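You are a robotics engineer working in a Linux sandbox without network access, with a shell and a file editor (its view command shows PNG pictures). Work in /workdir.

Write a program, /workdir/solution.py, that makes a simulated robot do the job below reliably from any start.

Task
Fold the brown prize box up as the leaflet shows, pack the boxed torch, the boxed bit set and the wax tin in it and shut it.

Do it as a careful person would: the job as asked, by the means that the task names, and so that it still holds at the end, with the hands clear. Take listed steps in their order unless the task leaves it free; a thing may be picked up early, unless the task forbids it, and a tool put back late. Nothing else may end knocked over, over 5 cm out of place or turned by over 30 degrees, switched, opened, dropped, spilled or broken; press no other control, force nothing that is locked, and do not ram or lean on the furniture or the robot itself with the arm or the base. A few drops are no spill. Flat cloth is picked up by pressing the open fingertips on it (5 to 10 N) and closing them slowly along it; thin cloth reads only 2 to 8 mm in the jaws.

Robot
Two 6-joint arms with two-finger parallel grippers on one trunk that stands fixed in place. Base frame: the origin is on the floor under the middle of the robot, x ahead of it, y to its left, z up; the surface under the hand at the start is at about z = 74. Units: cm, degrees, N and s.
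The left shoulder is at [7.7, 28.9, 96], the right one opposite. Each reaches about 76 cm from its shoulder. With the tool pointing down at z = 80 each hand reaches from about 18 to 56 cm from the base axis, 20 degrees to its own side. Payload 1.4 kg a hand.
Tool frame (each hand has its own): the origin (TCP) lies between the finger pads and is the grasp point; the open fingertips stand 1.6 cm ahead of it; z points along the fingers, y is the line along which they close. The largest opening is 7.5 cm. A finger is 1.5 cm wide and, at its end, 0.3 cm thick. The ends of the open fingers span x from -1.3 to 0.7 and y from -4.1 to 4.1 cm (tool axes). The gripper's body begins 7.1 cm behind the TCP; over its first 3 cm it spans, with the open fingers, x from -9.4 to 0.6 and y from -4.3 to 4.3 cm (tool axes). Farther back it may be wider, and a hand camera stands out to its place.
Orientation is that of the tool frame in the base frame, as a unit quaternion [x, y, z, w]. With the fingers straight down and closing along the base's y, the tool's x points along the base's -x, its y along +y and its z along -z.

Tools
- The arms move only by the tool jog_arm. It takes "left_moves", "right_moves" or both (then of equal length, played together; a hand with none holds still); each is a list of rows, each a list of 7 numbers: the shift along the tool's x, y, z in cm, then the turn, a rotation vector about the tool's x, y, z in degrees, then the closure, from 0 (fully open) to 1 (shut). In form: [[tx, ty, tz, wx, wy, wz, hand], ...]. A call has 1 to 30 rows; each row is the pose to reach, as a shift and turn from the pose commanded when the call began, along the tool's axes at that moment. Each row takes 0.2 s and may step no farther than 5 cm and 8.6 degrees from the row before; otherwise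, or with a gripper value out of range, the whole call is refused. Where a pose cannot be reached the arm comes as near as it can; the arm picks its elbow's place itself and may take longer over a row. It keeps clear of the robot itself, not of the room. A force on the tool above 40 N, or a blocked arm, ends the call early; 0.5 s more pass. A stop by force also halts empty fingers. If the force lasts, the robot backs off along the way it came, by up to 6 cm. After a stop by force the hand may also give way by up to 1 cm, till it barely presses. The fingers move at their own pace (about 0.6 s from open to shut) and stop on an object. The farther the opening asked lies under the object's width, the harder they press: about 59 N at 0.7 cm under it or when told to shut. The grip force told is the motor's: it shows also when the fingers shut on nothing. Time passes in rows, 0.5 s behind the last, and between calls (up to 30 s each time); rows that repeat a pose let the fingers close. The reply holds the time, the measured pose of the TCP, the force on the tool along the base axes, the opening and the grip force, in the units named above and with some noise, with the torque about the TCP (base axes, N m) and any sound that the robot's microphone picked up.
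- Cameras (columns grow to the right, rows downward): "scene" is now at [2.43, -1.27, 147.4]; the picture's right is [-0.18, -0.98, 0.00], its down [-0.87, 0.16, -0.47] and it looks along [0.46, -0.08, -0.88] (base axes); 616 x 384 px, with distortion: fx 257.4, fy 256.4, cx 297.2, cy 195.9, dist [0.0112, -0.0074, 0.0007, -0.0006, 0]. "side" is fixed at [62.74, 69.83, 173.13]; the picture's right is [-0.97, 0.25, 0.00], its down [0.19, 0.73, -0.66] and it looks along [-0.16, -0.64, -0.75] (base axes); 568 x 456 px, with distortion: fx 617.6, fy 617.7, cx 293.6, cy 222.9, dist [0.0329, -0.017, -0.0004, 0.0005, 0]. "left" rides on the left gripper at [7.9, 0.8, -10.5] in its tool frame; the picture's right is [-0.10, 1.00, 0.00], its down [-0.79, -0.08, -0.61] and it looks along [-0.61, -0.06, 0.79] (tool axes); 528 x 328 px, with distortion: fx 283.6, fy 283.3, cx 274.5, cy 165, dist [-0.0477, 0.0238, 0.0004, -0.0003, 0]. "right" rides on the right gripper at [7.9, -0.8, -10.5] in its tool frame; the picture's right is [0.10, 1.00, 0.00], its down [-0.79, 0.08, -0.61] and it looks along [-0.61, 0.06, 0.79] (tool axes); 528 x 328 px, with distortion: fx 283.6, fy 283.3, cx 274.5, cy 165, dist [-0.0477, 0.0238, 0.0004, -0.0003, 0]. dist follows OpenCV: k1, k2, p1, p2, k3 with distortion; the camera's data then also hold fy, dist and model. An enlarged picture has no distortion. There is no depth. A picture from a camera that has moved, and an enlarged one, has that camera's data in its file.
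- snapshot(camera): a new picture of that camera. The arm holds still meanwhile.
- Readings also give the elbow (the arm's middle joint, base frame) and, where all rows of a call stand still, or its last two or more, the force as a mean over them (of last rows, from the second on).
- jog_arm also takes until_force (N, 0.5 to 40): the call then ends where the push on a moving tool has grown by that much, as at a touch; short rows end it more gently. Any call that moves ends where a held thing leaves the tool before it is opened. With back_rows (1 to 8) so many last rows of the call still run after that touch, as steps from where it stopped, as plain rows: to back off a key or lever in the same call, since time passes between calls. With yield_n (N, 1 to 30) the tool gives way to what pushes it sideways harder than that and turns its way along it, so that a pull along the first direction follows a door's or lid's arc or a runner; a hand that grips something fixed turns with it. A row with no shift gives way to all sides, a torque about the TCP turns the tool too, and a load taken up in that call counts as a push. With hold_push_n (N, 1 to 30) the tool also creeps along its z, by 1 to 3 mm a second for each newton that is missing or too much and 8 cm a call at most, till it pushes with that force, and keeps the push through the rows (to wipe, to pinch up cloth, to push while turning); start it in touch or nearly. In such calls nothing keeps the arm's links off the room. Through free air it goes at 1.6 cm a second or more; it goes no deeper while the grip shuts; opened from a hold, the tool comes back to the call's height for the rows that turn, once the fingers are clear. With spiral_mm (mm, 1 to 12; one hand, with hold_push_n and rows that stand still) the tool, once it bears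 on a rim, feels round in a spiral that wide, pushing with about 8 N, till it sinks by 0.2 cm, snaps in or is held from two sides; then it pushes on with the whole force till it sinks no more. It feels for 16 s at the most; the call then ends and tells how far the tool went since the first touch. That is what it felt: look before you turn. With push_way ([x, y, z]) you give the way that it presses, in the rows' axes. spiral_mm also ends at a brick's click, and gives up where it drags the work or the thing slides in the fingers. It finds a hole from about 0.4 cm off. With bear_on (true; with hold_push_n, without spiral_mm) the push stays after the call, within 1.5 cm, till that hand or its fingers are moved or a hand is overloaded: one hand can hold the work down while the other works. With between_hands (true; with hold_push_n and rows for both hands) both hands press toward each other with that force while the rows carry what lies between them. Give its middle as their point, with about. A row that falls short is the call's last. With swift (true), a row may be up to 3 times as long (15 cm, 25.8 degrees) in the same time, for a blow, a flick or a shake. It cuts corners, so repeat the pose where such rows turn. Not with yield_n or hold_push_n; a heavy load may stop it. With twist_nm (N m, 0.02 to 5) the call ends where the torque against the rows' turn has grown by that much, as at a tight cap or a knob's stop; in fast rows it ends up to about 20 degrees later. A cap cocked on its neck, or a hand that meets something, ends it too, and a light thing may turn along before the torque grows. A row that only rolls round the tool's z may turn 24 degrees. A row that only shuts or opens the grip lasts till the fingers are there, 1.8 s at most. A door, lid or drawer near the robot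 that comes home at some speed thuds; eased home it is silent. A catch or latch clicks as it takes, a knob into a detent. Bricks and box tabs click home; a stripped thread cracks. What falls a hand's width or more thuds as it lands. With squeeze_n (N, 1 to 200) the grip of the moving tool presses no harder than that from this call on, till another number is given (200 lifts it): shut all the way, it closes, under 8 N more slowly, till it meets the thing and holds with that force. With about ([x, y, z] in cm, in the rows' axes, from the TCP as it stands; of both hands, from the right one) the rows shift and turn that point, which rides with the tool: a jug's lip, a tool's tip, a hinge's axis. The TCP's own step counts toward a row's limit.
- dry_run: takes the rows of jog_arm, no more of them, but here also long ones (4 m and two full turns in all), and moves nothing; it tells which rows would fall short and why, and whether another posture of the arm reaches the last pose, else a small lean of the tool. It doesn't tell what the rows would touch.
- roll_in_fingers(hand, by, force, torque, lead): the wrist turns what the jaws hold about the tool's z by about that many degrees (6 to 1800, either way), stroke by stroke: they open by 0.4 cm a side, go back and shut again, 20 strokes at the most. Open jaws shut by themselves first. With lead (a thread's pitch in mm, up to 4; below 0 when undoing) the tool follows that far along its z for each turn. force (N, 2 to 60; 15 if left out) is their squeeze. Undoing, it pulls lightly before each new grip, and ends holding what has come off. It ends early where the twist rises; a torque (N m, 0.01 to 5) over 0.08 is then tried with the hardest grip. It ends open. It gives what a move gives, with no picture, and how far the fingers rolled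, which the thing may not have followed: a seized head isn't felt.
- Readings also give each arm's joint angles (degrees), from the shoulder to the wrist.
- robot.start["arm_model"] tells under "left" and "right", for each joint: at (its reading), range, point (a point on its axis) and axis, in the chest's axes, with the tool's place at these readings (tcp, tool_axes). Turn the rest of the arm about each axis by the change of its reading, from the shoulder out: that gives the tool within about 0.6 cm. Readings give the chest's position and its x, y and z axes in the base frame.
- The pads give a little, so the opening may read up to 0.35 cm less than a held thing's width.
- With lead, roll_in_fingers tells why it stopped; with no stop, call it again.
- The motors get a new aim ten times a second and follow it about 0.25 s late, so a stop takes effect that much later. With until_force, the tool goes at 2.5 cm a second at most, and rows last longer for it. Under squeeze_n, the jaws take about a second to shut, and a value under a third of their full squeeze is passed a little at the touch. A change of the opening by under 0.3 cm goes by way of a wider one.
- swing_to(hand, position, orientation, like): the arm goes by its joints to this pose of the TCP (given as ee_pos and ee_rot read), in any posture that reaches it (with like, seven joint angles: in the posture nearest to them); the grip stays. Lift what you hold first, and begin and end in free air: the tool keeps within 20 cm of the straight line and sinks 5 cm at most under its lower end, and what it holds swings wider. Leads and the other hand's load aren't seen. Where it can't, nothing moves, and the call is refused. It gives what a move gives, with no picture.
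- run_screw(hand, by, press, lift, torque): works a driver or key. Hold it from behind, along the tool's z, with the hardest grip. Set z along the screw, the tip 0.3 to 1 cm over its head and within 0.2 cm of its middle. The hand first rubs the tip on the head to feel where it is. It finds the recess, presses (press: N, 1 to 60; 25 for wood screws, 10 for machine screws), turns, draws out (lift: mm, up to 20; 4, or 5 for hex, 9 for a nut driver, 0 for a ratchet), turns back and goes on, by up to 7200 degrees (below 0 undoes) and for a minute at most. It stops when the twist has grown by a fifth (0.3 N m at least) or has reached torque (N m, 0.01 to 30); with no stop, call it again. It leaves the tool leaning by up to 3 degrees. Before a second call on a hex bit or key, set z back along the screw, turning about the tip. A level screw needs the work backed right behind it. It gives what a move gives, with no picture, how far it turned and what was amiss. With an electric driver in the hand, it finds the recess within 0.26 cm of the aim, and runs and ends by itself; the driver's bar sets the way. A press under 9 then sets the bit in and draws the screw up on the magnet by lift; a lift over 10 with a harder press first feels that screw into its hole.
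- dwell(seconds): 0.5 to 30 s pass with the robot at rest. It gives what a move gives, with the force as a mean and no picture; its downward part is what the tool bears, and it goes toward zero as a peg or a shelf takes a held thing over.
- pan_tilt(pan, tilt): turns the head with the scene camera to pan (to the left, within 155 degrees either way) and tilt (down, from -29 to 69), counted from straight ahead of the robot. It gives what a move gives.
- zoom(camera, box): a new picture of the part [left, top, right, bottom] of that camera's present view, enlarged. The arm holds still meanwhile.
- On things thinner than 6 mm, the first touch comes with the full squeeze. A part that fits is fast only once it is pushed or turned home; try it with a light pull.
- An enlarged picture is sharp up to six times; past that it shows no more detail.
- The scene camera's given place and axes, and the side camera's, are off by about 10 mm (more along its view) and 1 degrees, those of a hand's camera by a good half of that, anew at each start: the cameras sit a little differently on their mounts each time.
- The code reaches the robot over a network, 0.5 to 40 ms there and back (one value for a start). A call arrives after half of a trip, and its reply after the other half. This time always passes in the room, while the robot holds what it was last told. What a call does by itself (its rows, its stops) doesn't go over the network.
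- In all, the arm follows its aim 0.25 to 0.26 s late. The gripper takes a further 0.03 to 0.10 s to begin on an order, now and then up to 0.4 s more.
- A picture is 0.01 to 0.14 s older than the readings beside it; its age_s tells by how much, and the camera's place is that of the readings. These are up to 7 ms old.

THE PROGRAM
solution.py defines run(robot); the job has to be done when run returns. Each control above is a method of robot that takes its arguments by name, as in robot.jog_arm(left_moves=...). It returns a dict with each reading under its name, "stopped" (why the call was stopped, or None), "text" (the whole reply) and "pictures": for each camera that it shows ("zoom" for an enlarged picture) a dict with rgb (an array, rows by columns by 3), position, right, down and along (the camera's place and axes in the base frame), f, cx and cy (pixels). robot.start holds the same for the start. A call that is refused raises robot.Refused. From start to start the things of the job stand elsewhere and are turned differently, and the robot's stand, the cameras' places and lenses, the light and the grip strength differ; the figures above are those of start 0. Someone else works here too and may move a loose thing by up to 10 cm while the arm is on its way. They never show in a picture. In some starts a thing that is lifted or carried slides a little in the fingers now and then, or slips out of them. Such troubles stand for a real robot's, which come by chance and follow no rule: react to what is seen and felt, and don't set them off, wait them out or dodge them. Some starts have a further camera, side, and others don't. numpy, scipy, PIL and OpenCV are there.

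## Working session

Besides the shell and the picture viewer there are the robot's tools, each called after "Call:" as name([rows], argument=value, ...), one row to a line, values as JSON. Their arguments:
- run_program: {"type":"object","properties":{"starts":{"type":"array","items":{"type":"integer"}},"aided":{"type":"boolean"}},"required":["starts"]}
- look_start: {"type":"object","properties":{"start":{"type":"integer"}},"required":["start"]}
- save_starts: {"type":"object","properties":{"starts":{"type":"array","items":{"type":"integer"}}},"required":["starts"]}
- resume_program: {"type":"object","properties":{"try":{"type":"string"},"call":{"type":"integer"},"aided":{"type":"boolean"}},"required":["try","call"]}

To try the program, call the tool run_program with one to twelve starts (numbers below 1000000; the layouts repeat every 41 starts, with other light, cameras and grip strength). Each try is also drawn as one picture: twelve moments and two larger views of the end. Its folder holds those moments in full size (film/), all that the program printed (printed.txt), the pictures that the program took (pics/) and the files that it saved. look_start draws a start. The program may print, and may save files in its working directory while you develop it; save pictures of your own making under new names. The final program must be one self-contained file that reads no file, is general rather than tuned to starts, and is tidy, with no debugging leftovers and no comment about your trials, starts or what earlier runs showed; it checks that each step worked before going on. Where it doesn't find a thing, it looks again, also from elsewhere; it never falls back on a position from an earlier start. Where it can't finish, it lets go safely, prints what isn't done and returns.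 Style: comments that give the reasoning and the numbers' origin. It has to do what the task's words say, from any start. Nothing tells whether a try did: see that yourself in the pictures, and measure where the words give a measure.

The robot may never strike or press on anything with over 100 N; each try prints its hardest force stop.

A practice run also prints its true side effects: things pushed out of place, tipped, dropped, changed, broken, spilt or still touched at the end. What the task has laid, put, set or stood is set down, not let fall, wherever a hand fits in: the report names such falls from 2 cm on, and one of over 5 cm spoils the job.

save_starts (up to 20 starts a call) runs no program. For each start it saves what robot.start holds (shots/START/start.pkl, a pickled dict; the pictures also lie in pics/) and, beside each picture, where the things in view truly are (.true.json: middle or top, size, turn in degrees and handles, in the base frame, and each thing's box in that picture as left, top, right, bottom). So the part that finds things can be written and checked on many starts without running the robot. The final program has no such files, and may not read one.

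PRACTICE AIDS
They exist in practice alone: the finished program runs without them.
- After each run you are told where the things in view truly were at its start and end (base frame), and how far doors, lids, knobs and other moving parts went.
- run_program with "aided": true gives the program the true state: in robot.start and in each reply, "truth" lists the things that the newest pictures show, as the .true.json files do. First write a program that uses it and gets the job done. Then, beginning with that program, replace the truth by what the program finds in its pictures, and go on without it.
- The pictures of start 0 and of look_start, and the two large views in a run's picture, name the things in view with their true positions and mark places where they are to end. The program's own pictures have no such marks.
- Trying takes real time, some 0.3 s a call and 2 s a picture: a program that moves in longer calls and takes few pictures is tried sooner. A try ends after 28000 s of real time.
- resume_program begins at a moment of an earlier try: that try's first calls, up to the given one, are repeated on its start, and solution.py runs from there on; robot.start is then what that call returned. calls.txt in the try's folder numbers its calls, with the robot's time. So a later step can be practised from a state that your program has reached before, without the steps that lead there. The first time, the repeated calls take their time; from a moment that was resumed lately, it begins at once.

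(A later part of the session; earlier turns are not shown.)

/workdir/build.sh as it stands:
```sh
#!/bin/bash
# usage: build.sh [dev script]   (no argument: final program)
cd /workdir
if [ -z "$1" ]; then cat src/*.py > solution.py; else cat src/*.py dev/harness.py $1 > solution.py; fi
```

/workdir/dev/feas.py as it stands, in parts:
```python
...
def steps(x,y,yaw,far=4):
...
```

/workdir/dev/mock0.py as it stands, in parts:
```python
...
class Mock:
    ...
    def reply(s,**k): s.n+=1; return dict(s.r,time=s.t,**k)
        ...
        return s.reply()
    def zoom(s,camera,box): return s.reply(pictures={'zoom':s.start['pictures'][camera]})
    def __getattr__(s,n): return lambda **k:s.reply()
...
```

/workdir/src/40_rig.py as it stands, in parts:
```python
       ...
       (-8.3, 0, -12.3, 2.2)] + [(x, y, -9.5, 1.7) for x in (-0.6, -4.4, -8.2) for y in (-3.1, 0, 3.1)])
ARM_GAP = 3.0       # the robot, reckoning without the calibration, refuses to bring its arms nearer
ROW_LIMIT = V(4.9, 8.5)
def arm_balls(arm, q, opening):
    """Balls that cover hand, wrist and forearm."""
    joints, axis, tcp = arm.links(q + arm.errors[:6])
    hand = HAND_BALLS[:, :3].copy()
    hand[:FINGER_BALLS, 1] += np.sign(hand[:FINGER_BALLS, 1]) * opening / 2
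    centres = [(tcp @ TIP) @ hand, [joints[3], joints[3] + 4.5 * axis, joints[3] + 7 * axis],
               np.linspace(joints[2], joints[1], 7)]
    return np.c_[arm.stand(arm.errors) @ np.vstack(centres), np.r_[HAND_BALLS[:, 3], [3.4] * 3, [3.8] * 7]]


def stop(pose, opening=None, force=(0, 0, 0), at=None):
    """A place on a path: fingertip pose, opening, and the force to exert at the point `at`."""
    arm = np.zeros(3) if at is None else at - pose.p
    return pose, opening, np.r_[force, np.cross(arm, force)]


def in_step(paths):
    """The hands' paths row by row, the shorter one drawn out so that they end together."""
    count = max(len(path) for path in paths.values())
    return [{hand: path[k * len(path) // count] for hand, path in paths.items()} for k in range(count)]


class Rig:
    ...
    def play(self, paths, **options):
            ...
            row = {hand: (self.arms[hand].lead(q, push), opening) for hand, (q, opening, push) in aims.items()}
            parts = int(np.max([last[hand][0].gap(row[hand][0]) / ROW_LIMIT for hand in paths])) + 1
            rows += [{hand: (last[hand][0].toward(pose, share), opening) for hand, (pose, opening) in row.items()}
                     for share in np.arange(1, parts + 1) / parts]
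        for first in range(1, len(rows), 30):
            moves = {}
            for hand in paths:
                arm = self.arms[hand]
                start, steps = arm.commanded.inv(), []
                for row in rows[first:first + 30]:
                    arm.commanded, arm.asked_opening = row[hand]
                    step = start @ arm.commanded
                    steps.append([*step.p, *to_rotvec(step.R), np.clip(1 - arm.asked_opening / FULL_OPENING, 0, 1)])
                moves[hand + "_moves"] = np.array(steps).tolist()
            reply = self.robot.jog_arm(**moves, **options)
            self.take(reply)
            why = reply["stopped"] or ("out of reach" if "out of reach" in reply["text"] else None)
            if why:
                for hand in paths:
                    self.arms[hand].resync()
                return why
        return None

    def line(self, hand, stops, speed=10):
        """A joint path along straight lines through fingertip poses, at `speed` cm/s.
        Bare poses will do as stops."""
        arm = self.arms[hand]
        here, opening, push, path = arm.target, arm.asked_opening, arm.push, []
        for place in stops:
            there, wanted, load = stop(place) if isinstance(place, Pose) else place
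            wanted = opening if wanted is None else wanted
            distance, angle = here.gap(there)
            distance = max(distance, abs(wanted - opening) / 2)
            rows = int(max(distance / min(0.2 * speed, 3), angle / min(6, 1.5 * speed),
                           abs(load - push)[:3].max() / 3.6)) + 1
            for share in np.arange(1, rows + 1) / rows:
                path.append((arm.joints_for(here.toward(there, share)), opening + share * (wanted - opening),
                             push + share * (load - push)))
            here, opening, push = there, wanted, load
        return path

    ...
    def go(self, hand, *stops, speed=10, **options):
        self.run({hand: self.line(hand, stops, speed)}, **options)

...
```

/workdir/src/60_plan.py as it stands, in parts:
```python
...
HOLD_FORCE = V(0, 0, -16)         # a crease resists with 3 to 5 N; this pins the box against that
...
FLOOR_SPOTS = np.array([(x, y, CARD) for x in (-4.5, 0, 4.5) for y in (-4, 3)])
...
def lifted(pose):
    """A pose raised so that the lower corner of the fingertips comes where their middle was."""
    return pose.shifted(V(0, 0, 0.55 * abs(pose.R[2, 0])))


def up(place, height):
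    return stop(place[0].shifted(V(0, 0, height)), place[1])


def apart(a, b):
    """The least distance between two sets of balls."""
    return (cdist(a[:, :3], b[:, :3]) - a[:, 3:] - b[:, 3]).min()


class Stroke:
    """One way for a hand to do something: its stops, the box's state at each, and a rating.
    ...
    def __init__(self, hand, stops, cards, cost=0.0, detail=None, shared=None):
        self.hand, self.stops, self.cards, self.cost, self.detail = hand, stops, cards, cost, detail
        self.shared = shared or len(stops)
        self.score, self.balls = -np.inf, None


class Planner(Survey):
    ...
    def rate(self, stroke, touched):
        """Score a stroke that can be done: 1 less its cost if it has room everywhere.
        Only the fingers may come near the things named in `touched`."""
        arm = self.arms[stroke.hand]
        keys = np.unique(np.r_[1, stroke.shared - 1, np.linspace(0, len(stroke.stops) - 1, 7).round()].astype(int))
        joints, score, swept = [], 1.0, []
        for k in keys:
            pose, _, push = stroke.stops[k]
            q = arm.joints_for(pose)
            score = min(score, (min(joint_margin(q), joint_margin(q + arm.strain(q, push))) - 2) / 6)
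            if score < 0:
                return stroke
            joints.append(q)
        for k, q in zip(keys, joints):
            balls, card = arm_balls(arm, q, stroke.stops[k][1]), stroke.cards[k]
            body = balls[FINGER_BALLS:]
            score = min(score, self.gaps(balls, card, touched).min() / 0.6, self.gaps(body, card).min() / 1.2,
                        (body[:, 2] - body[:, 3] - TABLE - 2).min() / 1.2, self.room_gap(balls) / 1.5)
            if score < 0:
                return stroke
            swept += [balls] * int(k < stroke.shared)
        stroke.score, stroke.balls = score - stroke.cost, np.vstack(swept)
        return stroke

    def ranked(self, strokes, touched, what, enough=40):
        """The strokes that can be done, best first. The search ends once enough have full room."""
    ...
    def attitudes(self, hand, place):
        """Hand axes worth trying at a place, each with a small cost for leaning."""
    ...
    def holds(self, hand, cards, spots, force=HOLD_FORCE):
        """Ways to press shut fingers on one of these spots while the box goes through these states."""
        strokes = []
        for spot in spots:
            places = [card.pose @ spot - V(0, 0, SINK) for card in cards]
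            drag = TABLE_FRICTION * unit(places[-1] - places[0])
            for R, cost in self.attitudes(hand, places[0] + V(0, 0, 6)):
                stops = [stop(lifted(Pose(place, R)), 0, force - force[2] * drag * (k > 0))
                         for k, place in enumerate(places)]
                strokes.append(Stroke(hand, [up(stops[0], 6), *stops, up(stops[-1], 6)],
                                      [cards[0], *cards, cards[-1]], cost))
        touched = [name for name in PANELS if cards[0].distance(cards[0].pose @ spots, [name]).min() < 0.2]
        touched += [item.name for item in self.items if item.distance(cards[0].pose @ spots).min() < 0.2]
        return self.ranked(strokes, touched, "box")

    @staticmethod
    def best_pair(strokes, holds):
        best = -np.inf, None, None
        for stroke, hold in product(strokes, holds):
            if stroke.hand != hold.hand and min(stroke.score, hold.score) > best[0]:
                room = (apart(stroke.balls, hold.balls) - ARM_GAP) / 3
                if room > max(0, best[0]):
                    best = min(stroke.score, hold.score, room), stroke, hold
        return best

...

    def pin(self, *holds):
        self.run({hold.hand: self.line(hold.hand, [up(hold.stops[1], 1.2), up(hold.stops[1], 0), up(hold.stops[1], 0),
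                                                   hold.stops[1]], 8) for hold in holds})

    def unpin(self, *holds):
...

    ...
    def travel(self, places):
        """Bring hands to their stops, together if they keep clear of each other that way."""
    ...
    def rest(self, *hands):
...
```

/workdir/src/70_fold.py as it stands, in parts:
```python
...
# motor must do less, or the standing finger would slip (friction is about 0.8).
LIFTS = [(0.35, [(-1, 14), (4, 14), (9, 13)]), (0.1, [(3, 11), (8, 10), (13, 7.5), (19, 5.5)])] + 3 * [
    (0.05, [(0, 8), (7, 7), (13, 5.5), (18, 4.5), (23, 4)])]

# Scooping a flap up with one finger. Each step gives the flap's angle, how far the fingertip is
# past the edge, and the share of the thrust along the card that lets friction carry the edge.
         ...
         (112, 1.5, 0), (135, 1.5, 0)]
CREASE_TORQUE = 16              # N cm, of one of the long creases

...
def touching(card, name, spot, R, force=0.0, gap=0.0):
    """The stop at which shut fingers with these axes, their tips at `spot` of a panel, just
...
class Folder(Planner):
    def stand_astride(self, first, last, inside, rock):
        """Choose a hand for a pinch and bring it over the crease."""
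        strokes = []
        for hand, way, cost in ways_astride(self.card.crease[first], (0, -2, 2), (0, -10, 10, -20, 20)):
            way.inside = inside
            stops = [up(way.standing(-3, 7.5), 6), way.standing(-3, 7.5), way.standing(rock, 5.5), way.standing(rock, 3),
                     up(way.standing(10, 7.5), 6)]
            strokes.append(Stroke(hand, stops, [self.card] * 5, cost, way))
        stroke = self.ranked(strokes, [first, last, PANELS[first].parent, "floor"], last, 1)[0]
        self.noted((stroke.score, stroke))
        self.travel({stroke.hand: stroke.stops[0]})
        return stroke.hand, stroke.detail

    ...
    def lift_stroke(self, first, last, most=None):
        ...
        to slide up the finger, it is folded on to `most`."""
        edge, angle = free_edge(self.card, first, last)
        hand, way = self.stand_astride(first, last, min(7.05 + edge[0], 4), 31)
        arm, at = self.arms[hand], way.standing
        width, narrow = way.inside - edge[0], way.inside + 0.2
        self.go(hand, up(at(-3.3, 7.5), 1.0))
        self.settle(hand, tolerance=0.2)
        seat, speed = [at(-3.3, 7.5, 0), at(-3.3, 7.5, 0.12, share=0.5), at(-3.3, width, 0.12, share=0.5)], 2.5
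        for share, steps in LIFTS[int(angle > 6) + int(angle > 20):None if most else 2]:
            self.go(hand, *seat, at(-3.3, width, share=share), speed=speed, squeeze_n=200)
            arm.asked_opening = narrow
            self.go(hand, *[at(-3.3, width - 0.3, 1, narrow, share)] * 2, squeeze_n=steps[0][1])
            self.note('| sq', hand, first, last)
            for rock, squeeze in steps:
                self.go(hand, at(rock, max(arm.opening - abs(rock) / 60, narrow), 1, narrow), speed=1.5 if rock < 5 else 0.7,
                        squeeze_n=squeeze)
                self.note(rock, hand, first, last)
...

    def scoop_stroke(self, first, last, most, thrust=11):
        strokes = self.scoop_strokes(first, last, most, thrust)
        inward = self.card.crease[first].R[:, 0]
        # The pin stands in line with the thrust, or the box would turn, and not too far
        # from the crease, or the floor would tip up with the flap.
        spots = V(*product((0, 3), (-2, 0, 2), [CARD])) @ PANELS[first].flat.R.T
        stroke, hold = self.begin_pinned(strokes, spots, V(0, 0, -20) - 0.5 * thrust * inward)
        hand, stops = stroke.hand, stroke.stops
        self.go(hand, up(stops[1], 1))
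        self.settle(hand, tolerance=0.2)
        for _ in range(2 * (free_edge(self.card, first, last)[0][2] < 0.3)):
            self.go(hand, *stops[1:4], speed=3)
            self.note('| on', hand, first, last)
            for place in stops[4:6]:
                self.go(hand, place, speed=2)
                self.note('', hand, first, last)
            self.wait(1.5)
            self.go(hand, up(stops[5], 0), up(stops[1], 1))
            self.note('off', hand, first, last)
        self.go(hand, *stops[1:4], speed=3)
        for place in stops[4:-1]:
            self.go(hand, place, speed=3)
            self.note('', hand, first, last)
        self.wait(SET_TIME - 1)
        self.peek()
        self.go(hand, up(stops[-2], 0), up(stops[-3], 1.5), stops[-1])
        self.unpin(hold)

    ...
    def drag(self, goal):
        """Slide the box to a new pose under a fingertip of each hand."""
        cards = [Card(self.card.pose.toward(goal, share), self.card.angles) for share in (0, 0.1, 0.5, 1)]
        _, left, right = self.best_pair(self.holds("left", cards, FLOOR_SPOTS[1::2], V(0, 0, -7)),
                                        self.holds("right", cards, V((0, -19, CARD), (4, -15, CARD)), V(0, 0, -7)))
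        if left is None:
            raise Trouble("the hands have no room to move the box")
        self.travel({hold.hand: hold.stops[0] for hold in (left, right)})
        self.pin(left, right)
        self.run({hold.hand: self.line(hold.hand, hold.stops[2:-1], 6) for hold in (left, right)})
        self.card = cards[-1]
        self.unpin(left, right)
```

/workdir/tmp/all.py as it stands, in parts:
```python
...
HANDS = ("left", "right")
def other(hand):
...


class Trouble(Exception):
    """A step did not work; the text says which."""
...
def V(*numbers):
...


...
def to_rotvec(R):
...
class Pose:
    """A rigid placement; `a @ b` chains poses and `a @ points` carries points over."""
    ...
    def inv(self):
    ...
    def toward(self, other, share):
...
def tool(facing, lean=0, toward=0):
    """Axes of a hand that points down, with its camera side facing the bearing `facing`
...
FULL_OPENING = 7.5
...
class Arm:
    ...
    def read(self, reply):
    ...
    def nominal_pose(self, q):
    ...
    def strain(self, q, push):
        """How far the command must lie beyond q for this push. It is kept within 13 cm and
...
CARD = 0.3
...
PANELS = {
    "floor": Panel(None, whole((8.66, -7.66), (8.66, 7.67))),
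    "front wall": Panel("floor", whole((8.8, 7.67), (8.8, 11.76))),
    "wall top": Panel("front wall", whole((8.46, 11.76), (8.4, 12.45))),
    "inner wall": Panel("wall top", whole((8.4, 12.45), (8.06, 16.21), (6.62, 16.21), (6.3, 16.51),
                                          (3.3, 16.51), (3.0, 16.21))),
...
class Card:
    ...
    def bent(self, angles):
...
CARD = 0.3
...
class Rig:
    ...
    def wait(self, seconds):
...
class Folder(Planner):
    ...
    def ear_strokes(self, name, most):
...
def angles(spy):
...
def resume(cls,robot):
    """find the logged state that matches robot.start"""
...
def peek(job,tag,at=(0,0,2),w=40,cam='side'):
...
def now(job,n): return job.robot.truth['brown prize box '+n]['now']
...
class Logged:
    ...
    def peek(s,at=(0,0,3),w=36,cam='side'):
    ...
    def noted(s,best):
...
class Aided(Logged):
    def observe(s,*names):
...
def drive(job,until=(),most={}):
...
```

```bash
cd /workdir; python - <<'E'
p='src/60_plan.py'; s=open(p).read()
a=s.index("    @staticmethod\n    def best_pair"); b=s.index("    def pin(self")
s=s[:a]+'''    def refused(self, *strokes):
        """Those of these strokes, done one after the other, that the robot's own collision check would stop."""
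        aims, rows = {stroke.hand: self.arms[stroke.hand].aim for stroke in strokes}, []
        for stroke in strokes:
            for q in [*np.linspace(aims[stroke.hand], stroke.joints[0], 4)[1:-1], *stroke.joints]:
                aims[stroke.hand] = q
                rows.append(dict(aims))
        stopped = self.dry_run(rows)
        return [stroke for stroke in strokes if stroke.hand in stopped]

    def best_alone(self, strokes):
        for stroke in strokes:
            if not self.refused(stroke):
                self.noted((stroke.score, stroke))
                return stroke
        raise Trouble("the robot's body is in the way")

    def best_pair(self, strokes, holds):
        """The stroke and hold with the best score that have room beside each other."""
        pairs, limit = [], -np.inf
        for stroke, hold in product(strokes, holds):
            score = min(stroke.score, hold.score)
            if stroke.hand != hold.hand and score > limit:
                room = (apart(stroke.balls, hold.balls) - ARM_GAP) / 3
                if room > 0:
                    pairs.append((min(score, room), stroke, hold))
                    limit = max(limit, pairs[-1][0] - 0.25)
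        barred = []
        for score, stroke, hold in sorted(pairs, key=lambda pair: -pair[0]):
            if stroke not in barred and hold not in barred:
                refused = self.refused(hold, stroke)
                if not refused:
                    return score, stroke, hold
                barred += refused
        raise Trouble("the hands have no room to work together")

    def begin_pinned(self, strokes, spots=FLOOR_SPOTS, force=HOLD_FORCE):
        """Choose among ranked strokes, pin the box with the other hand and go to the stroke's start."""
        cards = [strokes[0].cards[k] for k in np.linspace(0, strokes[0].shared - 1, 5).astype(int)]
        best = -np.inf, None, None
        for hand in dict.fromkeys(stroke.hand for stroke in strokes):
            if best[0] < 0.6:
                with suppress(Trouble):
                    best = max(best, self.best_pair(strokes, self.holds(other(hand), cards, spots, force)), key=lambda b: b[0])
        _, stroke, hold = best
        if stroke is None:
            raise Trouble("the hands have no room to work together")
        self.noted(best)
        self.travel({hold.hand: hold.stops[0], stroke.hand: stroke.stops[0]})
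        self.pin(hold)
        return stroke, hold

'''+s[b:]
s=s.replace("self.score, self.balls = -np.inf, None","self.score, self.balls, self.joints = -np.inf, None, []")
s=s.replace('''            swept += [balls] * int(k < stroke.shared)
        stroke.score, stroke.balls = score - stroke.cost, np.vstack(swept)''','''            if k < stroke.shared:
                swept.append(balls)
                stroke.joints.append(q + arm.strain(q, stroke.stops[k][2]))
        stroke.score, stroke.balls = score - stroke.cost, np.unique(np.vstack(swept), axis=0)''')
s=s.replace('''        return self.ranked(strokes, touched, "box")''','''        return self.ranked(strokes, touched, "box")''')
open(p,'w').write(s)
p='src/40_rig.py'; s=open(p).read()
s=s.replace('''    def line(self''','''    def dry_run(self, rows):
        """The hands that the robot would not let follow these rows of {hand: joints}."""
        moves = {}
        for hand in rows[0]:
            arm = self.arms[hand]
            moves[hand + "_moves"] = [jog_row(arm.commanded, arm.nominal_pose(row[hand]), 4) for row in rows]
        text = self.robot.dry_run(**moves)["text"]
        return [hand for hand in HANDS if hand + " hand would fall short" in text]

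    def line(self''')
s=s.replace('''                start, steps = arm.commanded.inv(), []
                for row in rows[first:first + 30]:
                    arm.commanded, arm.asked_opening = row[hand]
                    step = start @ arm.commanded
                    steps.append([*step.p, *to_rotvec(step.R), np.clip(1 - arm.asked_opening / FULL_OPENING, 0, 1)])
                moves[hand + "_moves"] = np.array(steps).tolist()''','''                part = [row[hand] for row in rows[first:first + 30]]
                moves[hand + "_moves"] = [jog_row(arm.commanded, *aim) for aim in part]
                arm.commanded, arm.asked_opening = part[-1]''')
s=s.replace('''def in_step(''','''def jog_row(start, pose, opening):
    step = start.inv() @ pose
    return np.r_[step.p, to_rotvec(step.R), np.clip(1 - opening / FULL_OPENING, 0, 1)].tolist()


def in_step(''')
s=s.replace("[3.4] * 3, [3.8] * 7]]","3.4, 3.4, 4.8, [3.8] * 7]]").replace("ARM_GAP = 3.0 ","ARM_GAP = 2.0 ")
open(p,'w').write(s)
p='src/70_fold.py'; s=open(p).read()
s=s.replace('''        stroke = self.ranked(strokes, [first, last, PANELS[first].parent, "floor"], last, 1)[0]
        self.noted((stroke.score, stroke))''','''        stroke = self.best_alone(self.ranked(strokes, [first, last, PANELS[first].parent, "floor"], last))''')
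s=s.replace('''        if left is None:
            raise Trouble("the hands have no room to move the box")
''','')
open(p,'w').write(s)
p='dev/mock0.py'; s=open(p).read()
s=s.replace("    def zoom(","    def dry_run(s,**k):\n        assert all(len(v)<=30 for v in k.values()); return s.reply(text='every row is in reach')\n    def zoom(")
open(p,'w').write(s)
E
cat > dev/x.py <<'E'
class Dev(Aided,Job): pass
def script(robot):
    job=resume(Dev,robot); job.tries=Counter(); B=job.card.pose; A=job.arms['right']
    cards=[job.card.bent({'near side':a}) for a in (60,80,90,100,110,120,130,140)]; ks=[]
    for R,cost in job.attitudes('right',B@V(-10,0,4)):
        st=[touching(c,'near side',V(-3.0,0,0),R) for c in cards]
        ks.append(Stroke('right',[up(st[0],5),*st],[cards[0],*cards],cost))
    k,hold=job.begin_pinned(job.ranked(ks,['near side'],''),V((4,2,CARD),(6,0,CARD)),V(0,0,-24)); st=k.stops[1:]
    def show(): print('%.0f'%now(job,'right side'),(B.R.T@A.felt).round(1),(B.inv()@A.tip).p.round(1),robot.truth['brown prize box']['centre'][:2],robot.truth['brown prize box']['yaw'])
    for p in st+st[-2:0:-2]:
        job.go('right',p,speed=4); show()
    print('tip')
    job.go('right',up(st[0],5))
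    R=B.R@tool(180,0,0)
    q=lambda y,f:stop(lifted(Pose(B@V(4,y-2,CARD-0.2),R)),0,V(0,0,-f))
    job.travel({'right':up(q(-14,0),6)}); job.go('right',up(q(-14,0),1.5)); job.go('right',up(q(-18,0),1.5),speed=4); show(); job.go('right',up(q(-14,0),1.5),speed=4); show()
    job.go('right',up(q(-14,0),1),q(-14,0),q(-14,7))
    for y in(-17,-20,-23,-16,-13):
        job.go('right',q(y,7),speed=4); show()
    job.go('right',q(-14,0),up(q(-14,0),6)); job.unpin(hold); job.rest('left')
    print('table'); job.go('right',q(-14,0),q(-14,14))
    for y in(-17,-20,-23,-17,-12,-8):
        job.go('right',q(y,14),speed=4); show()
E
./build.sh dev/x.py; python dev/mock0.py 16 34 120 2>&1| sed -n '1p;$p' | cut -c1-100
```

```text
<0.88 r[-11   0]z[-3  0] l[6 0]z[0 3]> 0 [ 0.  0. -0.] [-11.   -0.4   1.8] [40.1, -11.9] -177.0
mock ok 56.39999999999999 35
```

Call:
resume_program(try="runs/034_start16", call=120, aided=true)

```text
start 16: the program ran to its end; ended at 299 s after 37 calls; force stops 0; side effects: prize lid is still touched; picture: runs/040_start16/film.png
truly, at the start (base frame, cm): brown prize box middle [40.1, -11.9, 74.1], turned -177.0 degrees; boxed torch middle [54.6, 19.0, 75.3], turned -179.0 degrees; brown prize box inside top [40.1, -12.1, 74.3], turned -177.0 degrees; boxed bit set middle [30.2, 15.0, 75.0], turned -155.0 degrees; wax tin middle [40.4, 21.6, 75.0], turned 174.0 degrees; brown prize box right side middle [29.4, -12.4, 74.1], turned to 0.0 degrees (shut 90.0, open 0.0); brown prize box right front ear middle [29.0, -2.5, 74.1], turned to -0.0 degrees (shut 90.0, open 0.0); brown prize box right back ear middle [29.8, -22.0, 74.1], turned to 0.0 degrees (shut 90.0, open 0.0); brown prize box front wall middle [39.7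, -2.2, 74.1], turned to -0.0 degrees (shut 90.0, open 0.0); steel ball middle [37.3, 32.0, 75.9], turned -90.0 degrees; brown prize box wall top middle [39.5, 0.2, 74.1], turned to 0.0 degrees (shut 90.0, open 0.0); brown prize box inner wall middle [39.4, 2.5, 74.1], turned to 0.0 degrees (shut 90.0, open 0.0); steel ball middle [37.3, 36.0, 75.9], turned -90.0 degrees; brown prize box back wall middle [40.5, -21.6, 74.1], turned to -0.0 degrees (shut 90.0, open 0.0); teal cell middle [41.5, 33.8, 75.7], turned -90.0 degrees; thumb nut middle [30.2, 39.5, 74.6], turned -90.0 degrees
truly, at the end (base frame, cm): brown prize box middle [39.2, -9.9, 74.2], turned 180.0 degrees; boxed torch middle [54.6, 19.0, 75.3], turned -179.0 degrees; brown prize box inside top [39.2, -10.0, 74.3], turned 180.0 degrees; boxed bit set middle [30.2, 15.0, 75.0], turned -155.0 degrees; wax tin middle [40.4, 21.6, 75.0], turned 174.0 degrees; brown prize box lid middle [39.1, -28.8, 74.1], turned to 0.1 degrees (shut 90.0, open 0.0); brown prize box left lid wing middle [48.8, -29.1, 74.2], turned to 1.3 degrees (shut 90.0, open 0.0); brown prize box back wall middle [39.1, -19.6, 74.1], turned to -0.1 degrees (shut 90.0, open 0.0); brown prize box left back ear middle [49.8, -19.6, 74.2], turned to 0.2 degrees (shut 90.0, open 0.0); brown prize box lid flap middle [39.0, -37.5, 74.2], turned to 0.6 degrees (shut 90.0, open 0.0); brown prize box right lid wing middle [29.3, -29.0, 74.2], turned to 0.5 degrees (shut 90.0, open 0.0); brown prize box right back ear middle [30.0, -19.5, 76.1], turned to -0.1 degrees (shut 90.0, open 0.0); brown prize box left side middle [49.9, -9.9, 74.2], turned to 0.3 degrees (shut 90.0, open 0.0); brown prize box right side middle [30.0, -9.8, 76.2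], turned to 75.8 degrees (shut 90.0, open 0.0); box leaflet middle [65.8, -14.1, 87.3], turned -95.0 degrees; brown prize box front wall middle [39.2, -0.1, 74.2], turned to 0.2 degrees (shut 90.0, open 0.0)
truly, parts that move: brown prize box right side turns from 90 (shut) to 0 (open) degrees: 0 at the start, 0 to 122 on the way, 75.8 at the end; brown prize box right front ear turns from 90 (shut) to 0 (open) degrees: -0 at the start, -0.2 to -0 on the way, -0.2 at the end; brown prize box right back ear turns from 90 (shut) to 0 (open) degrees: 0 at the start, -0.1 to 0 on the way, -0.1 at the end; brown prize box front wall turns from 90 (shut) to 0 (open) degrees: -0 at the start, -0 to 0.3 on the way, 0.2 at the end; brown prize box wall top turns from 90 (shut) to 0 (open) degrees: 0 at the start, 0 to 0 on the way, -0 at the end; brown prize box inner wall turns from 90 (shut) to 0 (open) degrees: 0 at the start, 0 to 0 on the way, -0 at the end; brown prize box back wall turns from 90 (shut) to 0 (open) degrees: -0 at the start, -0.2 to 0.1 on the way, -0.1 at the end; brown prize box right lid wing turns from 90 (shut) to 0 (open) degrees: 0.2 at the start, 0.2 to 0.5 on the way, 0.5 at the end
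resumed 034_start16 120
<0.77 r[-11   0]z[-2 -2] l[6 0]z[0 3]> 76 [ 0.5  0.2 -0.7] [-11.   -0.1   2.1] [39.3, -12.0] 179.0
78 [0.1 0.3 0.3] [-9.8 -0.1  3. ] [39.3, -12.0] 179.0
83 [ 1.2 -0.2 -3.2] [-9.4 -0.1  2.9] [39.3, -12.0] 179.0
87 [ 1.2 -0.3 -1.6] [-9.2 -0.1  2.8] [39.3, -12.0] 179.0
94 [ 2.3 -0.2 -3.9] [-8.9 -0.2  2.7] [39.3, -12.0] 179.0
102 [ 2.5  0.1 -2.4] [-8.5 -0.3  2.4] [39.3, -12.0] 179.0
114 [ 3.2  0.3 -4. ] [-8.  -0.3  2.3] [39.3, -12.0] 179.0
122 [ 3.8  0.3 -4.2] [-8.  -0.4  1.8] [39.3, -12.0] 179.0
110 [-0.  -0.5  6.5] [-8.2 -0.5  2.1] [39.3, -12.0] 179.0
94 [-0.8 -0.3  6.4] [-8.9 -0.5  2.7] [39.3, -12.0] 179.0
84 [0.1 0.4 2.4] [-9.4 -0.3  2.9] [39.3, -12.0] 179.0
tip
76 [ 0.1 -0.3 -0.1] [  4.  -20.1   1.2] [39.3, -12.0] 179.0
76 [0.1 0.7 0.8] [  3.9 -16.1   1.2] [39.3, -12.0] 179.0
76 [ 0.  -4.7 -7.5] [  4.1 -16.6   0.2] [39.3, -12.0] 179.0
76 [-0.8 -6.  -6.9] [  4.2 -18.9   0.2] [39.3, -12.0] 179.0
76 [-1.  -6.4 -7. ] [  4.1 -21.8   0.2] [39.3, -12.0] 179.0
76 [ 0.6  5.2 -6.3] [  4.1 -20.6   0.2] [39.3, -12.0] 179.0
76 [-0.1  6.1 -6.8] [  4.2 -18.1   0.2] [39.3, -12.0] 179.0
table
76 [  0.1  -3.8 -14.8] [  4.1 -16.9   0.1] [39.3, -12.1] 178.0
76 [ -0.7  -6.  -12.1] [  4.2 -18.7   0.1] [39.5, -13.5] 178.0
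76 [ -1.   -6.  -13.3] [  4.1 -21.6   0.1] [39.7, -15.9] 177.0
76 [  0.7   3.8 -12.7] [  4.1 -21.1   0.1] [39.7, -15.9] 177.0
76 [ -0.3   5.9 -15. ] [  4.3 -17.3   0.1] [39.6, -12.9] 178.0
76 [ -0.6   6.3 -14.4] [  4.3 -13.6   0. ] [39.2, -9.9] 180.0
end call 157 t 299.4 cpu 2
```

```bash
cd /workdir; for r in runs/01[1-9]* runs/02[0-7]*; do echo "$r: $(sed -n '/^def script/,$p' $r/solution.py | wc -l) $(sed -n 2,3p $r/printed.txt | tr '\n' ' ' | cut -c1-200)"; done
```

```text
runs/011_start16: 0 [61] z0.6 l[2.94 4.09 0.46]o0.0F[-2  2  2] r[-10.73 -22.1   23.48]o7.5F[-2  2 -3]  box[40.1, -11.9, 74.1] -177.0 0 [62] z0.3 l[2.98 4.05 0.46]o0.0F[0 1 3] r[-10.73 -22.11  23.48]o7.5F[-3  3 -2]  box[4
runs/012_start16: 0 [84]  l[3.2  3.74 0.36]o0.0F[-2  3  7] r[-14.09  -3.18   2.55]o0.0F[ 3  1 -3]  box[40.3, -12.1, 74.1] -178.0 0 z0.2 [-14.1   -3.21   0.14] [1 1 2]  box[40.3, -12.1, 74.1] -178.0 0 
runs/013_start16: 0 [84]  l[3.33 3.6  0.36]o0.0F[-2  2  8] r[-14.09  -3.18   2.55]o0.0F[ 3  1 -3]  box[40.4, -12.2, 74.1] -178.0 0   >>[85] right hand out of reach, approached as far as the arm can: row 3 (row 3: the arm
runs/014_start16: 0 hover [-9.36  0.12  0.98] err [0.08 0.12 0.09] 7.5 [ 3  2 -2]  box[40.1, -11.9, 74.1] -177.0 0 down [-9.53 -0.08 -0.01] err [-0.08 -0.08  0.1 ] 7.5 [0 1 2]  box[40.1, -11.9, 74.1] -177.0 0 
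runs/015_start16: 0 hover [-9.5  -0.2   0.85] err [-0.15 -0.2  -0.05] 7.5 [-1  0  3]  box[40.1, -11.9, 74.1] -177.0 0 down [-9.44 -0.12 -0.06] err [-0.09 -0.13  0.64] 7.49 [-1  0  8]  box[40.1, -11.9, 74.1] -177.0 0 
runs/016_start16: 0 hover [-9.42 -0.05  0.9 ] err [-0.12 -0.05  0.05] 7.5 F [ 0.1  0.1 -3.3]  box[40.1, -11.9, 74.1] -177.0 0 down [-9.53 -0.01  0.06] err [-0.24 -0.01 -0.09] 7.5 F [-0.4 -0.1 -6. ]  box[40.1, -11.9, 74.1
runs/017_start16: 0 (18, 10):0.3/6.48/-1.8 3:3.0/6.46/-0.2 3:3.0/6.46/-0.2 3:3.0/6.46/-0.2 3:3.0/6.46/-0.2 5:4.9/6.46/1.0 7:7.1/6.45/2.2 9:8.2/6.43/3.1 12:11.1/6.42/4.8 15:14.3/6.40/6.7  refind [-0.01 -0.02 -0.18] 99 
runs/018_start16: 0 open:12.1/7.44/37.9/2.0 rel:12.1/7.50/-0.0/0.2 10s:12.1/7.50/-0.0/0.3  == checkpoint a55 call 74 t 152.6 
runs/019_start16: 0 hold0:36.2/3.30/1.3 open:31.4/7.50/1.0  hold0:31.4/5.38/-0.2 open:31.5/7.47/-0.3  
runs/020_start16: 0 hold0:88.2/0.3 open:44.5/7.5  hold0:88.7/0.3 open:46.1/7.5  
runs/021_start16: 0 hold8:31.5/3.2 open:31.4/7.5  (110, 15):23.4/4.4 rel:23.4/7.5 FW=1 RS=23 box[43.2, -11.9, 74.1] 178.0 0 
runs/022_start16: 0 (130, 15):90.6/3.7 rel:52.6/7.5 RS=53 box[46.6, -12.3, 74.1] 175.0 0 (150, 0):101.5/2.9 rel:55.3/7.4 RS=55 box[46.6, -12.3, 74.2] 175.0 0 
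runs/023_start16: 0 sq: th0.2 w6.74 lam-0.6 A[-6.37  0.   -0.13] F[ -3.4  -0.7 -27.2] [-2. -1. 24.] [40.0, -11.9, 74.1] 7: th1.0 w3.95 lam6.3 A[-6.53  0.21 -0.05] F[ -3.9  -0.1 -23.9] [ 3.  3. 22.] [39.7, -11.8, 74.1] 
runs/024_start16: 0 press: th0.1 w7.09 lam-1.8 A[-6.28 -0.06 -0.07] F[ -0.1  -1.2 -25.5] [-3. -1. 26.] [40.1, -11.9, 74.1] sq: th-0.0 w6.61 lam-1.9 A[-6.43 -0.06 -0.06] F[ -0.3  -1.  -25.5] [-1.  0. 22.] [39.9, -11.9, 74
runs/025_start16: 0 press: th0.1 w6.99 lam-1.7 A[-6.28 -0.06 -0.07] F[ -0.3  -0.9 -24.3] [-3. -2. 24.] [40.1, -11.9, 74.1] sq: th0.0 w6.54 lam-1.9 A[-6.44 -0.05 -0.07] F[ -0.3  -1.  -24.7] [-2. -1. 25.] [40.0, -11.9, 74.
runs/026_start16: 0 [142]  l[-13.07   4.09   2.27]o0.0F[ 1 -1  2] r[ 0.24 -5.38 -0.07]o0.0F[ 0  0 24] RS=52 box[44.4, -12.1, 74.1] 177.0 0 (-12, 2.3): th51.9 tip[-12.1    4.07   2.26] F[ 0.3 -0.2 -1.6] [-6.  6.  2.] [44.
runs/027_start16: 0 sq: th0 w5.73 l-1 A1.9 | 14: th32 w5.39 l15 A2.4 | held: th23 w2.99 l19 A-0.1 | reseat: th12 w6.21 l4 A-0.5 |  sq: th11 w3.66 l1 A-0.6 | 20: th38 w2.98 l26 A-0.0 | held: th38 w2.98 l26 A0.0 | reseat: 
```

```bash
cd /workdir; python - <<'E'
p='src/70_fold.py'; s=open(p).read()
a=s.index("LIFTS = ["); b=s.index("# Scooping")
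s=s[:a]+"""LIFTS = [(0.35, [(-1, 14), (4, 14), (9, 13)]), (0.1, [(4, 13.5), (11, 13)]),
         (0.05, [(4, 12), (9, 11), (13, 9), (17, 7)])] + 3 * [(0.05, [(4, 9), (10, 7.5), (16, 5.5), (22, 4.5)])]

"""+s[b:]
s=s.replace("LIFTS[int(angle > 6) + int(angle > 20):","LIFTS[np.searchsorted((4, 10, 20), angle):")
open(p,'w').write(s)
E
cat > dev/x.py <<'E'
class Dev(Aided,Job): pass
def script(robot):
    job=resume(Dev,robot); job.tries=Counter()
    drive(job,most={'lift':1})
E
./build.sh dev/x.py
```

```text
(no output)
```

Call:
resume_program(try="runs/034_start16", call=120, aided=true)

```text
start 16: the program ran to its end; ended at 295 s after 34 calls; force stops 0; side effects: none; picture: runs/041_start16/film.png
truly, at the start (base frame, cm): brown prize box middle [40.1, -11.9, 74.1], turned -177.0 degrees; boxed torch middle [54.6, 19.0, 75.3], turned -179.0 degrees; brown prize box inside top [40.1, -12.1, 74.3], turned -177.0 degrees; boxed bit set middle [30.2, 15.0, 75.0], turned -155.0 degrees; wax tin middle [40.4, 21.6, 75.0], turned 174.0 degrees; brown prize box right side middle [29.4, -12.4, 74.1], turned to 0.0 degrees (shut 90.0, open 0.0); brown prize box right front ear middle [29.0, -2.5, 74.1], turned to -0.0 degrees (shut 90.0, open 0.0); brown prize box right back ear middle [29.8, -22.0, 74.1], turned to 0.0 degrees (shut 90.0, open 0.0); brown prize box front wall middle [39.7, -2.2, 74.1], turned to -0.0 degrees (shut 90.0, open 0.0); steel ball middle [37.3, 32.0, 75.9], turned -90.0 degrees; brown prize box wall top middle [39.5, 0.2, 74.1], turned to 0.0 degrees (shut 90.0, open 0.0); brown prize box inner wall middle [39.4, 2.5, 74.1], turned to 0.0 degrees (shut 90.0, open 0.0); steel ball middle [37.3, 36.0, 75.9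], turned -90.0 degrees; brown prize box back wall middle [40.5, -21.6, 74.1], turned to -0.0 degrees (shut 90.0, open 0.0); teal cell middle [41.5, 33.8, 75.7], turned -90.0 degrees; thumb nut middle [30.2, 39.5, 74.6], turned -90.0 degrees
truly, at the end (base frame, cm): brown prize box middle [37.8, -11.9, 74.2], turned -180.0 degrees; boxed torch middle [54.6, 19.0, 75.3], turned -179.0 degrees; brown prize box inside top [37.8, -12.1, 74.3], turned -180.0 degrees; boxed bit set middle [30.2, 15.0, 75.0], turned -155.0 degrees; wax tin middle [40.4, 21.6, 75.0], turned 174.0 degrees; thumb nut middle [30.2, 39.5, 74.6], turned -90.0 degrees; thumb nut middle [30.2, 45.5, 74.6], turned -90.0 degrees; steel ball middle [37.3, 36.0, 75.9], turned -90.0 degrees; steel ball middle [37.3, 40.0, 75.9], turned -90.0 degrees; steel ball middle [37.3, 32.0, 75.9], turned -90.0 degrees; steel ball middle [37.3, 44.0, 75.9], turned -90.0 degrees; brown prize box right lid wing middle [28.1, -31.1, 74.2], turned to 0.2 degrees (shut 90.0, open 0.0); teal cell middle [41.5, 33.8, 75.7], turned -90.0 degrees; teal cell middle [41.5, 42.2, 75.7], turned -90.0 degrees; brown prize box lid flap middle [37.8, -39.6, 74.2], turned to 0.1 degrees (shut 90.0, open 0.0); brown prize box right back ear middle [28.7, -21.6, 76.1], turned to -0.1 degrees (shut 90.0, open 0.0)
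truly, parts that move: brown prize box right side turns from 90 (shut) to 0 (open) degrees: 0 at the start, 0 to 76.5 on the way, 76 at the end; brown prize box right front ear turns from 90 (shut) to 0 (open) degrees: -0 at the start, -0.2 to -0 on the way, -0.2 at the end; brown prize box right back ear turns from 90 (shut) to 0 (open) degrees: 0 at the start, -0.1 to 0 on the way, -0.1 at the end; brown prize box front wall turns from 90 (shut) to 0 (open) degrees: -0 at the start, -0 to 0.6 on the way, 0.5 at the end; brown prize box wall top turns from 90 (shut) to 0 (open) degrees: 0 at the start, 0 to 0 on the way, -0 at the end; brown prize box inner wall turns from 90 (shut) to 0 (open) degrees: 0 at the start, 0 to 0 on the way, -0 at the end; brown prize box back wall turns from 90 (shut) to 0 (open) degrees: -0 at the start, -0 to 0.2 on the way, 0 at the end; brown prize box right lid wing turns from 90 (shut) to 0 (open) degrees: 0.2 at the start, 0.2 to 0.2 on the way, 0.2 at the end
resumed 034_start16 120
lift far side <1.00 r[9 0]z[1 0]> | sq:0/6.8 -1:4/6.8 4:11/6.8 9:20/6.7 w:20/6.7 | sq:6/6.8 4:17/6.7 11:28/6.5 w:28/6.5 | sq:10/6.7 4:23/6.6 9:30/6.5 13:30/5.7 17:36/5.6 w:36/5.6 | sq:15/5.8 4:25/5.4 10:16/4.8 16:16/3.1   >>[147] stopped in row 6 (right hand): the arm was blocked (hand on something outside); the commanded pose is now the measured one
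TROUBLE a move was stopped (stopped in row 6 (right hand): the arm was blocked (hand on something 
[148]  r[8.7 0.3 1.3]e[-0.   0.1  0. ]o1.8F[0 0 0] (38.1,-11.9,-0.3) fs=16
[154 295s] (36.7,-12.2,1.6) fs=16
HALT lift the far side
end call 154 t 295.4 cpu 1
```

```bash
cd /workdir; cat > dev/x.py <<'E'
class Dev(Aided,Job): pass
def script(robot):
    job=resume(Dev,robot); job.tries=Counter(); B=job.card.pose; name='near front ear'
    k,hold=job.begin_pinned(job.ear_strokes(name,135)); A=job.arms[k.hand]
    def show():
        c=job.card.bent({name:now(job,'right front ear'),'near side':now(job,'right side')}); F=c.frame[name]
        print('%.0f %.0f'%(c.angles[name],c.angles['near side']),(F.R.T@A.felt).round(1),(F.inv()@A.tip).p.round(1),robot.truth['brown prize box']['centre'][:2],robot.truth['brown prize box']['yaw'])
    for a,b in zip(k.stops[1:-2],k.stops[2:-1]):
        if a is k.stops[1]: job.go(k.hand,a); show()
        if a is k.stops[1] or a is k.stops[2]: job.go(k.hand,a[0].toward(b[0],0.6),speed=4); show()
        job.go(k.hand,b,speed=4); show()
    job.wait(4); show(); job.peek(); job.go(k.hand,k.stops[-1]); show()
E
./build.sh dev/x.py; python dev/mock0.py 16 34 120 2>&1| sed -n '1p;$p' | cut -c1-100
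```

```text
<0.74 l[-11  11]z[-2  2] r[ 4 -4]z[0 0]> -0 0 [ 0. -0.  0.] [-3.6 -0.3  0.7] [40.1, -11.9] -177.0
mock ok 18.599999999999998 17
```

Call:
resume_program(try="runs/034_start16", call=120, aided=true)

```text
start 16: the program ran to its end; ended at 266 s after 19 calls; force stops 0; side effects: prize is still touched; picture: runs/042_start16/film.png
truly, at the start (base frame, cm): brown prize box middle [40.1, -11.9, 74.1], turned -177.0 degrees; boxed torch middle [54.6, 19.0, 75.3], turned -179.0 degrees; brown prize box inside top [40.1, -12.1, 74.3], turned -177.0 degrees; boxed bit set middle [30.2, 15.0, 75.0], turned -155.0 degrees; wax tin middle [40.4, 21.6, 75.0], turned 174.0 degrees; brown prize box right side middle [29.4, -12.4, 74.1], turned to 0.0 degrees (shut 90.0, open 0.0); brown prize box right front ear middle [29.0, -2.5, 74.1], turned to -0.0 degrees (shut 90.0, open 0.0); brown prize box right back ear middle [29.8, -22.0, 74.1], turned to 0.0 degrees (shut 90.0, open 0.0); brown prize box front wall middle [39.7, -2.2, 74.1], turned to -0.0 degrees (shut 90.0, open 0.0); steel ball middle [37.3, 32.0, 75.9], turned -90.0 degrees; brown prize box wall top middle [39.5, 0.2, 74.1], turned to 0.0 degrees (shut 90.0, open 0.0); brown prize box inner wall middle [39.4, 2.5, 74.1], turned to 0.0 degrees (shut 90.0, open 0.0); steel ball middle [37.3, 36.0, 75.9], turned -90.0 degrees; brown prize box back wall middle [40.5, -21.6, 74.1], turned to -0.0 degrees (shut 90.0, open 0.0); teal cell middle [41.5, 33.8, 75.7], turned -90.0 degrees; thumb nut middle [30.2, 39.5, 74.6], turned -90.0 degrees
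truly, at the end (base frame, cm): brown prize box middle [39.3, -12.0, 74.1], turned 179.0 degrees; boxed torch middle [54.6, 19.0, 75.3], turned -179.0 degrees; brown prize box inside top [39.3, -12.2, 74.3], turned 179.0 degrees; boxed bit set middle [30.2, 15.0, 75.0], turned -155.0 degrees; wax tin middle [40.4, 21.6, 75.0], turned 174.0 degrees; brown prize box right front ear middle [32.7, -3.6, 76.7], turned to 68.6 degrees (shut 90.0, open 0.0); brown prize box left side middle [50.0, -12.3, 74.2], turned to 0.3 degrees (shut 90.0, open 0.0); brown prize box back wall middle [39.0, -21.7, 74.1], turned to 0.1 degrees (shut 90.0, open 0.0); brown prize box left back ear middle [49.7, -21.9, 74.2], turned to 0.2 degrees (shut 90.0, open 0.0); brown prize box right side middle [30.2, -11.8, 76.2], turned to 76.6 degrees (shut 90.0, open 0.0); brown prize box front wall middle [39.5, -2.3, 74.2], turned to 0.2 degrees (shut 90.0, open 0.0); brown prize box wall top middle [39.6, 0.1, 74.2], turned to -0.0 degrees (shut 90.0, open 0.0); brown prize box inner wall middle [39.6, 2.5, 74.2], turned to -0.0 degrees (shut 90.0, open 0.0); brown prize box right back ear middle [29.9, -21.4, 76.1], turned to -0.1 degrees (shut 90.0, open 0.0); brown prize box left front ear middle [50.2, -2.4, 74.2], turned to 0.3 degrees (shut 90.0, open 0.0); brown prize box lid middle [38.8, -30.9, 74.2], turned to -0.1 degrees (shut 90.0, open 0.0)
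truly, parts that move: brown prize box right side turns from 90 (shut) to 0 (open) degrees: 0 at the start, 0 to 87.9 on the way, 76.6 at the end; brown prize box right front ear turns from 90 (shut) to 0 (open) degrees: -0 at the start, -0.2 to 120.3 on the way, 68.6 at the end; brown prize box right back ear turns from 90 (shut) to 0 (open) degrees: 0 at the start, -0.1 to 0 on the way, -0.1 at the end; brown prize box front wall turns from 90 (shut) to 0 (open) degrees: -0 at the start, -0 to 0.3 on the way, 0.2 at the end; brown prize box wall top turns from 90 (shut) to 0 (open) degrees: 0 at the start, 0 to 0 on the way, -0 at the end; brown prize box inner wall turns from 90 (shut) to 0 (open) degrees: 0 at the start, 0 to 0 on the way, -0 at the end; brown prize box back wall turns from 90 (shut) to 0 (open) degrees: -0 at the start, -0 to 0.1 on the way, 0.1 at the end; brown prize box right lid wing turns from 90 (shut) to 0 (open) degrees: 0.2 at the start, 0.2 to 0.2 on the way, 0.2 at the end
resumed 034_start16 120
<0.74 l[-11  11]z[-2  2] r[ 4 -4]z[0 0]> -0 76 [ 0.4 -0.2 -0.1] [-3.4  0.4 -1.9] [39.3, -12.0] 179.0
2 76 [0.6 4.1 0.2] [-3.2  0.3 -0.8] [39.3, -12.0] 179.0
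12 78 [0.3 2.9 0.9] [-3.2  0.3 -0.5] [39.3, -12.0] 179.0
14 81 [0.1 3.3 0.8] [-3.2  0.4 -0.5] [39.3, -12.0] 179.0
23 82 [0.2 2.2 1.2] [-3.2  0.3 -0.2] [39.3, -12.0] 179.0
36 82 [0.1 1.9 0.9] [-3.1  0.3 -0.1] [39.3, -12.0] 179.0
40 82 [0.3 3.7 2. ] [-3.1  0.3 -0.1] [39.3, -12.0] 179.0
44 85 [0.4 1.3 1.5] [-3.2  0.2 -0.1] [39.3, -12.0] 179.0
64 86 [-0.1  2.5  2.3] [-2.9  0.2 -0.7] [39.3, -12.0] 179.0
98 87 [ 0.1 -1.5  1.9] [-2.5  0.1 -1.6] [39.3, -12.0] 179.0
119 88 [ 0.  -3.   2.2] [-2.1  0.  -1.9] [39.3, -12.0] 179.0
120 88 [-0.1 -2.6  2.2] [-2.1  0.  -1.9] [39.3, -12.0] 179.0
[138]  l[-6.   7.9  2.3]e[-0.5  1.5 -0.4]o0.0F[-1 -2  3] (39.3,-12.0,-1.5) ns=88 nfe=120
69 77 [ 0.4 -4.9 -1.1] [-4.4 -4.4  2.4] [39.3, -12.0] 179.0
end call 139 t 265.9 cpu 3
```

```bash
cd /workdir; python - <<'E'
p='src/70_fold.py'; s=open(p).read()
s=s.replace("most, thrust=11)","most, thrust=6)")
s=s.replace("spots = V(*product((0, 3), (-2, 0, 2), [CARD]))","spots = V(*product((0, 2.5), (-4.5, 0, 4.5), [CARD]))")
s=s.replace("CREASE_TORQUE = 16 ","CREASE_TORQUE = 12 ")
open(p,'w').write(s)
E
cat > dev/x.py <<'E'
class Dev(Aided,Job): pass
def script(robot):
    job=resume(Dev,robot); job.tries=Counter()
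    job.scoop_stroke('far side','far side',90); job.observe()
E
./build.sh dev/x.py; python dev/mock0.py 16 34 120 2>&1| sed -n '1p;$p' | cut -c1-100
```

```text
<0.34 r[10 -2]z[ 1 -3] l[0 4]z[-2  2]> | on:0e7.2,-1.6 :0e4.7,-0.1 :0e5.3,-0.3 off:0e0.0,-0.6 | on:0
mock ok 41.300000000000004 29
```

Call:
resume_program(try="runs/034_start16", call=120, aided=true)

```text
start 16: the program ran to its end; ended at 292 s after 32 calls; force stops 0; side effects: none; picture: runs/043_start16/film.png
truly, at the start (base frame, cm): brown prize box middle [40.1, -11.9, 74.1], turned -177.0 degrees; boxed torch middle [54.6, 19.0, 75.3], turned -179.0 degrees; brown prize box inside top [40.1, -12.1, 74.3], turned -177.0 degrees; boxed bit set middle [30.2, 15.0, 75.0], turned -155.0 degrees; wax tin middle [40.4, 21.6, 75.0], turned 174.0 degrees; brown prize box right side middle [29.4, -12.4, 74.1], turned to 0.0 degrees (shut 90.0, open 0.0); brown prize box right front ear middle [29.0, -2.5, 74.1], turned to -0.0 degrees (shut 90.0, open 0.0); brown prize box right back ear middle [29.8, -22.0, 74.1], turned to 0.0 degrees (shut 90.0, open 0.0); brown prize box front wall middle [39.7, -2.2, 74.1], turned to -0.0 degrees (shut 90.0, open 0.0); steel ball middle [37.3, 32.0, 75.9], turned -90.0 degrees; brown prize box wall top middle [39.5, 0.2, 74.1], turned to 0.0 degrees (shut 90.0, open 0.0); brown prize box inner wall middle [39.4, 2.5, 74.1], turned to 0.0 degrees (shut 90.0, open 0.0); steel ball middle [37.3, 36.0, 75.9], turned -90.0 degrees; brown prize box back wall middle [40.5, -21.6, 74.1], turned to -0.0 degrees (shut 90.0, open 0.0); teal cell middle [41.5, 33.8, 75.7], turned -90.0 degrees; thumb nut middle [30.2, 39.5, 74.6], turned -90.0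 degrees
truly, at the end (base frame, cm): brown prize box middle [39.3, -12.1, 74.1], turned 178.0 degrees; boxed torch middle [54.6, 19.0, 75.3], turned -179.0 degrees; brown prize box inside top [39.3, -12.2, 74.3], turned 178.0 degrees; boxed bit set middle [30.2, 15.0, 75.0], turned -155.0 degrees; wax tin middle [40.4, 21.6, 75.0], turned 174.0 degrees; thumb nut middle [30.2, 39.5, 74.6], turned -90.0 degrees; thumb nut middle [30.2, 45.5, 74.6], turned -90.0 degrees; steel ball middle [37.3, 36.0, 75.9], turned -90.0 degrees; steel ball middle [37.3, 40.0, 75.9], turned -90.0 degrees; steel ball middle [37.3, 32.0, 75.9], turned -90.0 degrees; steel ball middle [37.3, 44.0, 75.9], turned -90.0 degrees; brown prize box right lid wing middle [29.0, -31.0, 74.2], turned to 0.2 degrees (shut 90.0, open 0.0); teal cell middle [41.5, 33.8, 75.7], turned -90.0 degrees; teal cell middle [41.5, 42.2, 75.7], turned -90.0 degrees; brown prize box lid flap middle [38.5, -39.7, 74.2], turned to 0.1 degrees (shut 90.0, open 0.0); brown prize box right back ear middle [29.9, -21.4, 76.1], turned to -0.1 degrees (shut 90.0, open 0.0)
truly, parts that move: brown prize box right side turns from 90 (shut) to 0 (open) degrees: 0 at the start, 0 to 76.5 on the way, 76.4 at the end; brown prize box right front ear turns from 90 (shut) to 0 (open) degrees: -0 at the start, -0.2 to -0 on the way, -0.2 at the end; brown prize box right back ear turns from 90 (shut) to 0 (open) degrees: 0 at the start, -0.1 to 0 on the way, -0.1 at the end; brown prize box front wall turns from 90 (shut) to 0 (open) degrees: -0 at the start, -0 to 0.3 on the way, 0.2 at the end; brown prize box wall top turns from 90 (shut) to 0 (open) degrees: 0 at the start, 0 to 0 on the way, -0 at the end; brown prize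 box inner wall turns from 90 (shut) to 0 (open) degrees: 0 at the start, 0 to 0 on the way, -0 at the end; brown prize box back wall turns from 90 (shut) to 0 (open) degrees: -0 at the start, -0 to 0.1 on the way, -0 at the end; brown prize box right lid wing turns from 90 (shut) to 0 (open) degrees: 0.2 at the start, 0.2 to 0.2 on the way, 0.2 at the end
resumed 034_start16 120
<0.34 r[10 -2]z[ 1 -3] l[0 4]z[-2  2]> | on:0e0.3,0.0 :5e0.2,-0.3 :0e3.7,-0.5 off:0e0.1,0.4 | on:0e0.3,0.1 :5e0.2,-0.3 :0e4.1,-0.5 off:0e-0.0,0.6 :4e0.2,-0.4 :0e4.0,-0.3 :0e3.8,-0.3 :0e3.0,-0.1 :0e2.0,0.1 :0e2.3,-0.3 [146]  r[ 4.7 -1.8  2.6]e[-2.4  0.2 -0.3]o3.5F[ 0  0 -1] (39.3,-12.0,-1.8) 
[152 292s] (38.3,-12.3,-0.3) 
end call 152 t 292.2 cpu 2
```

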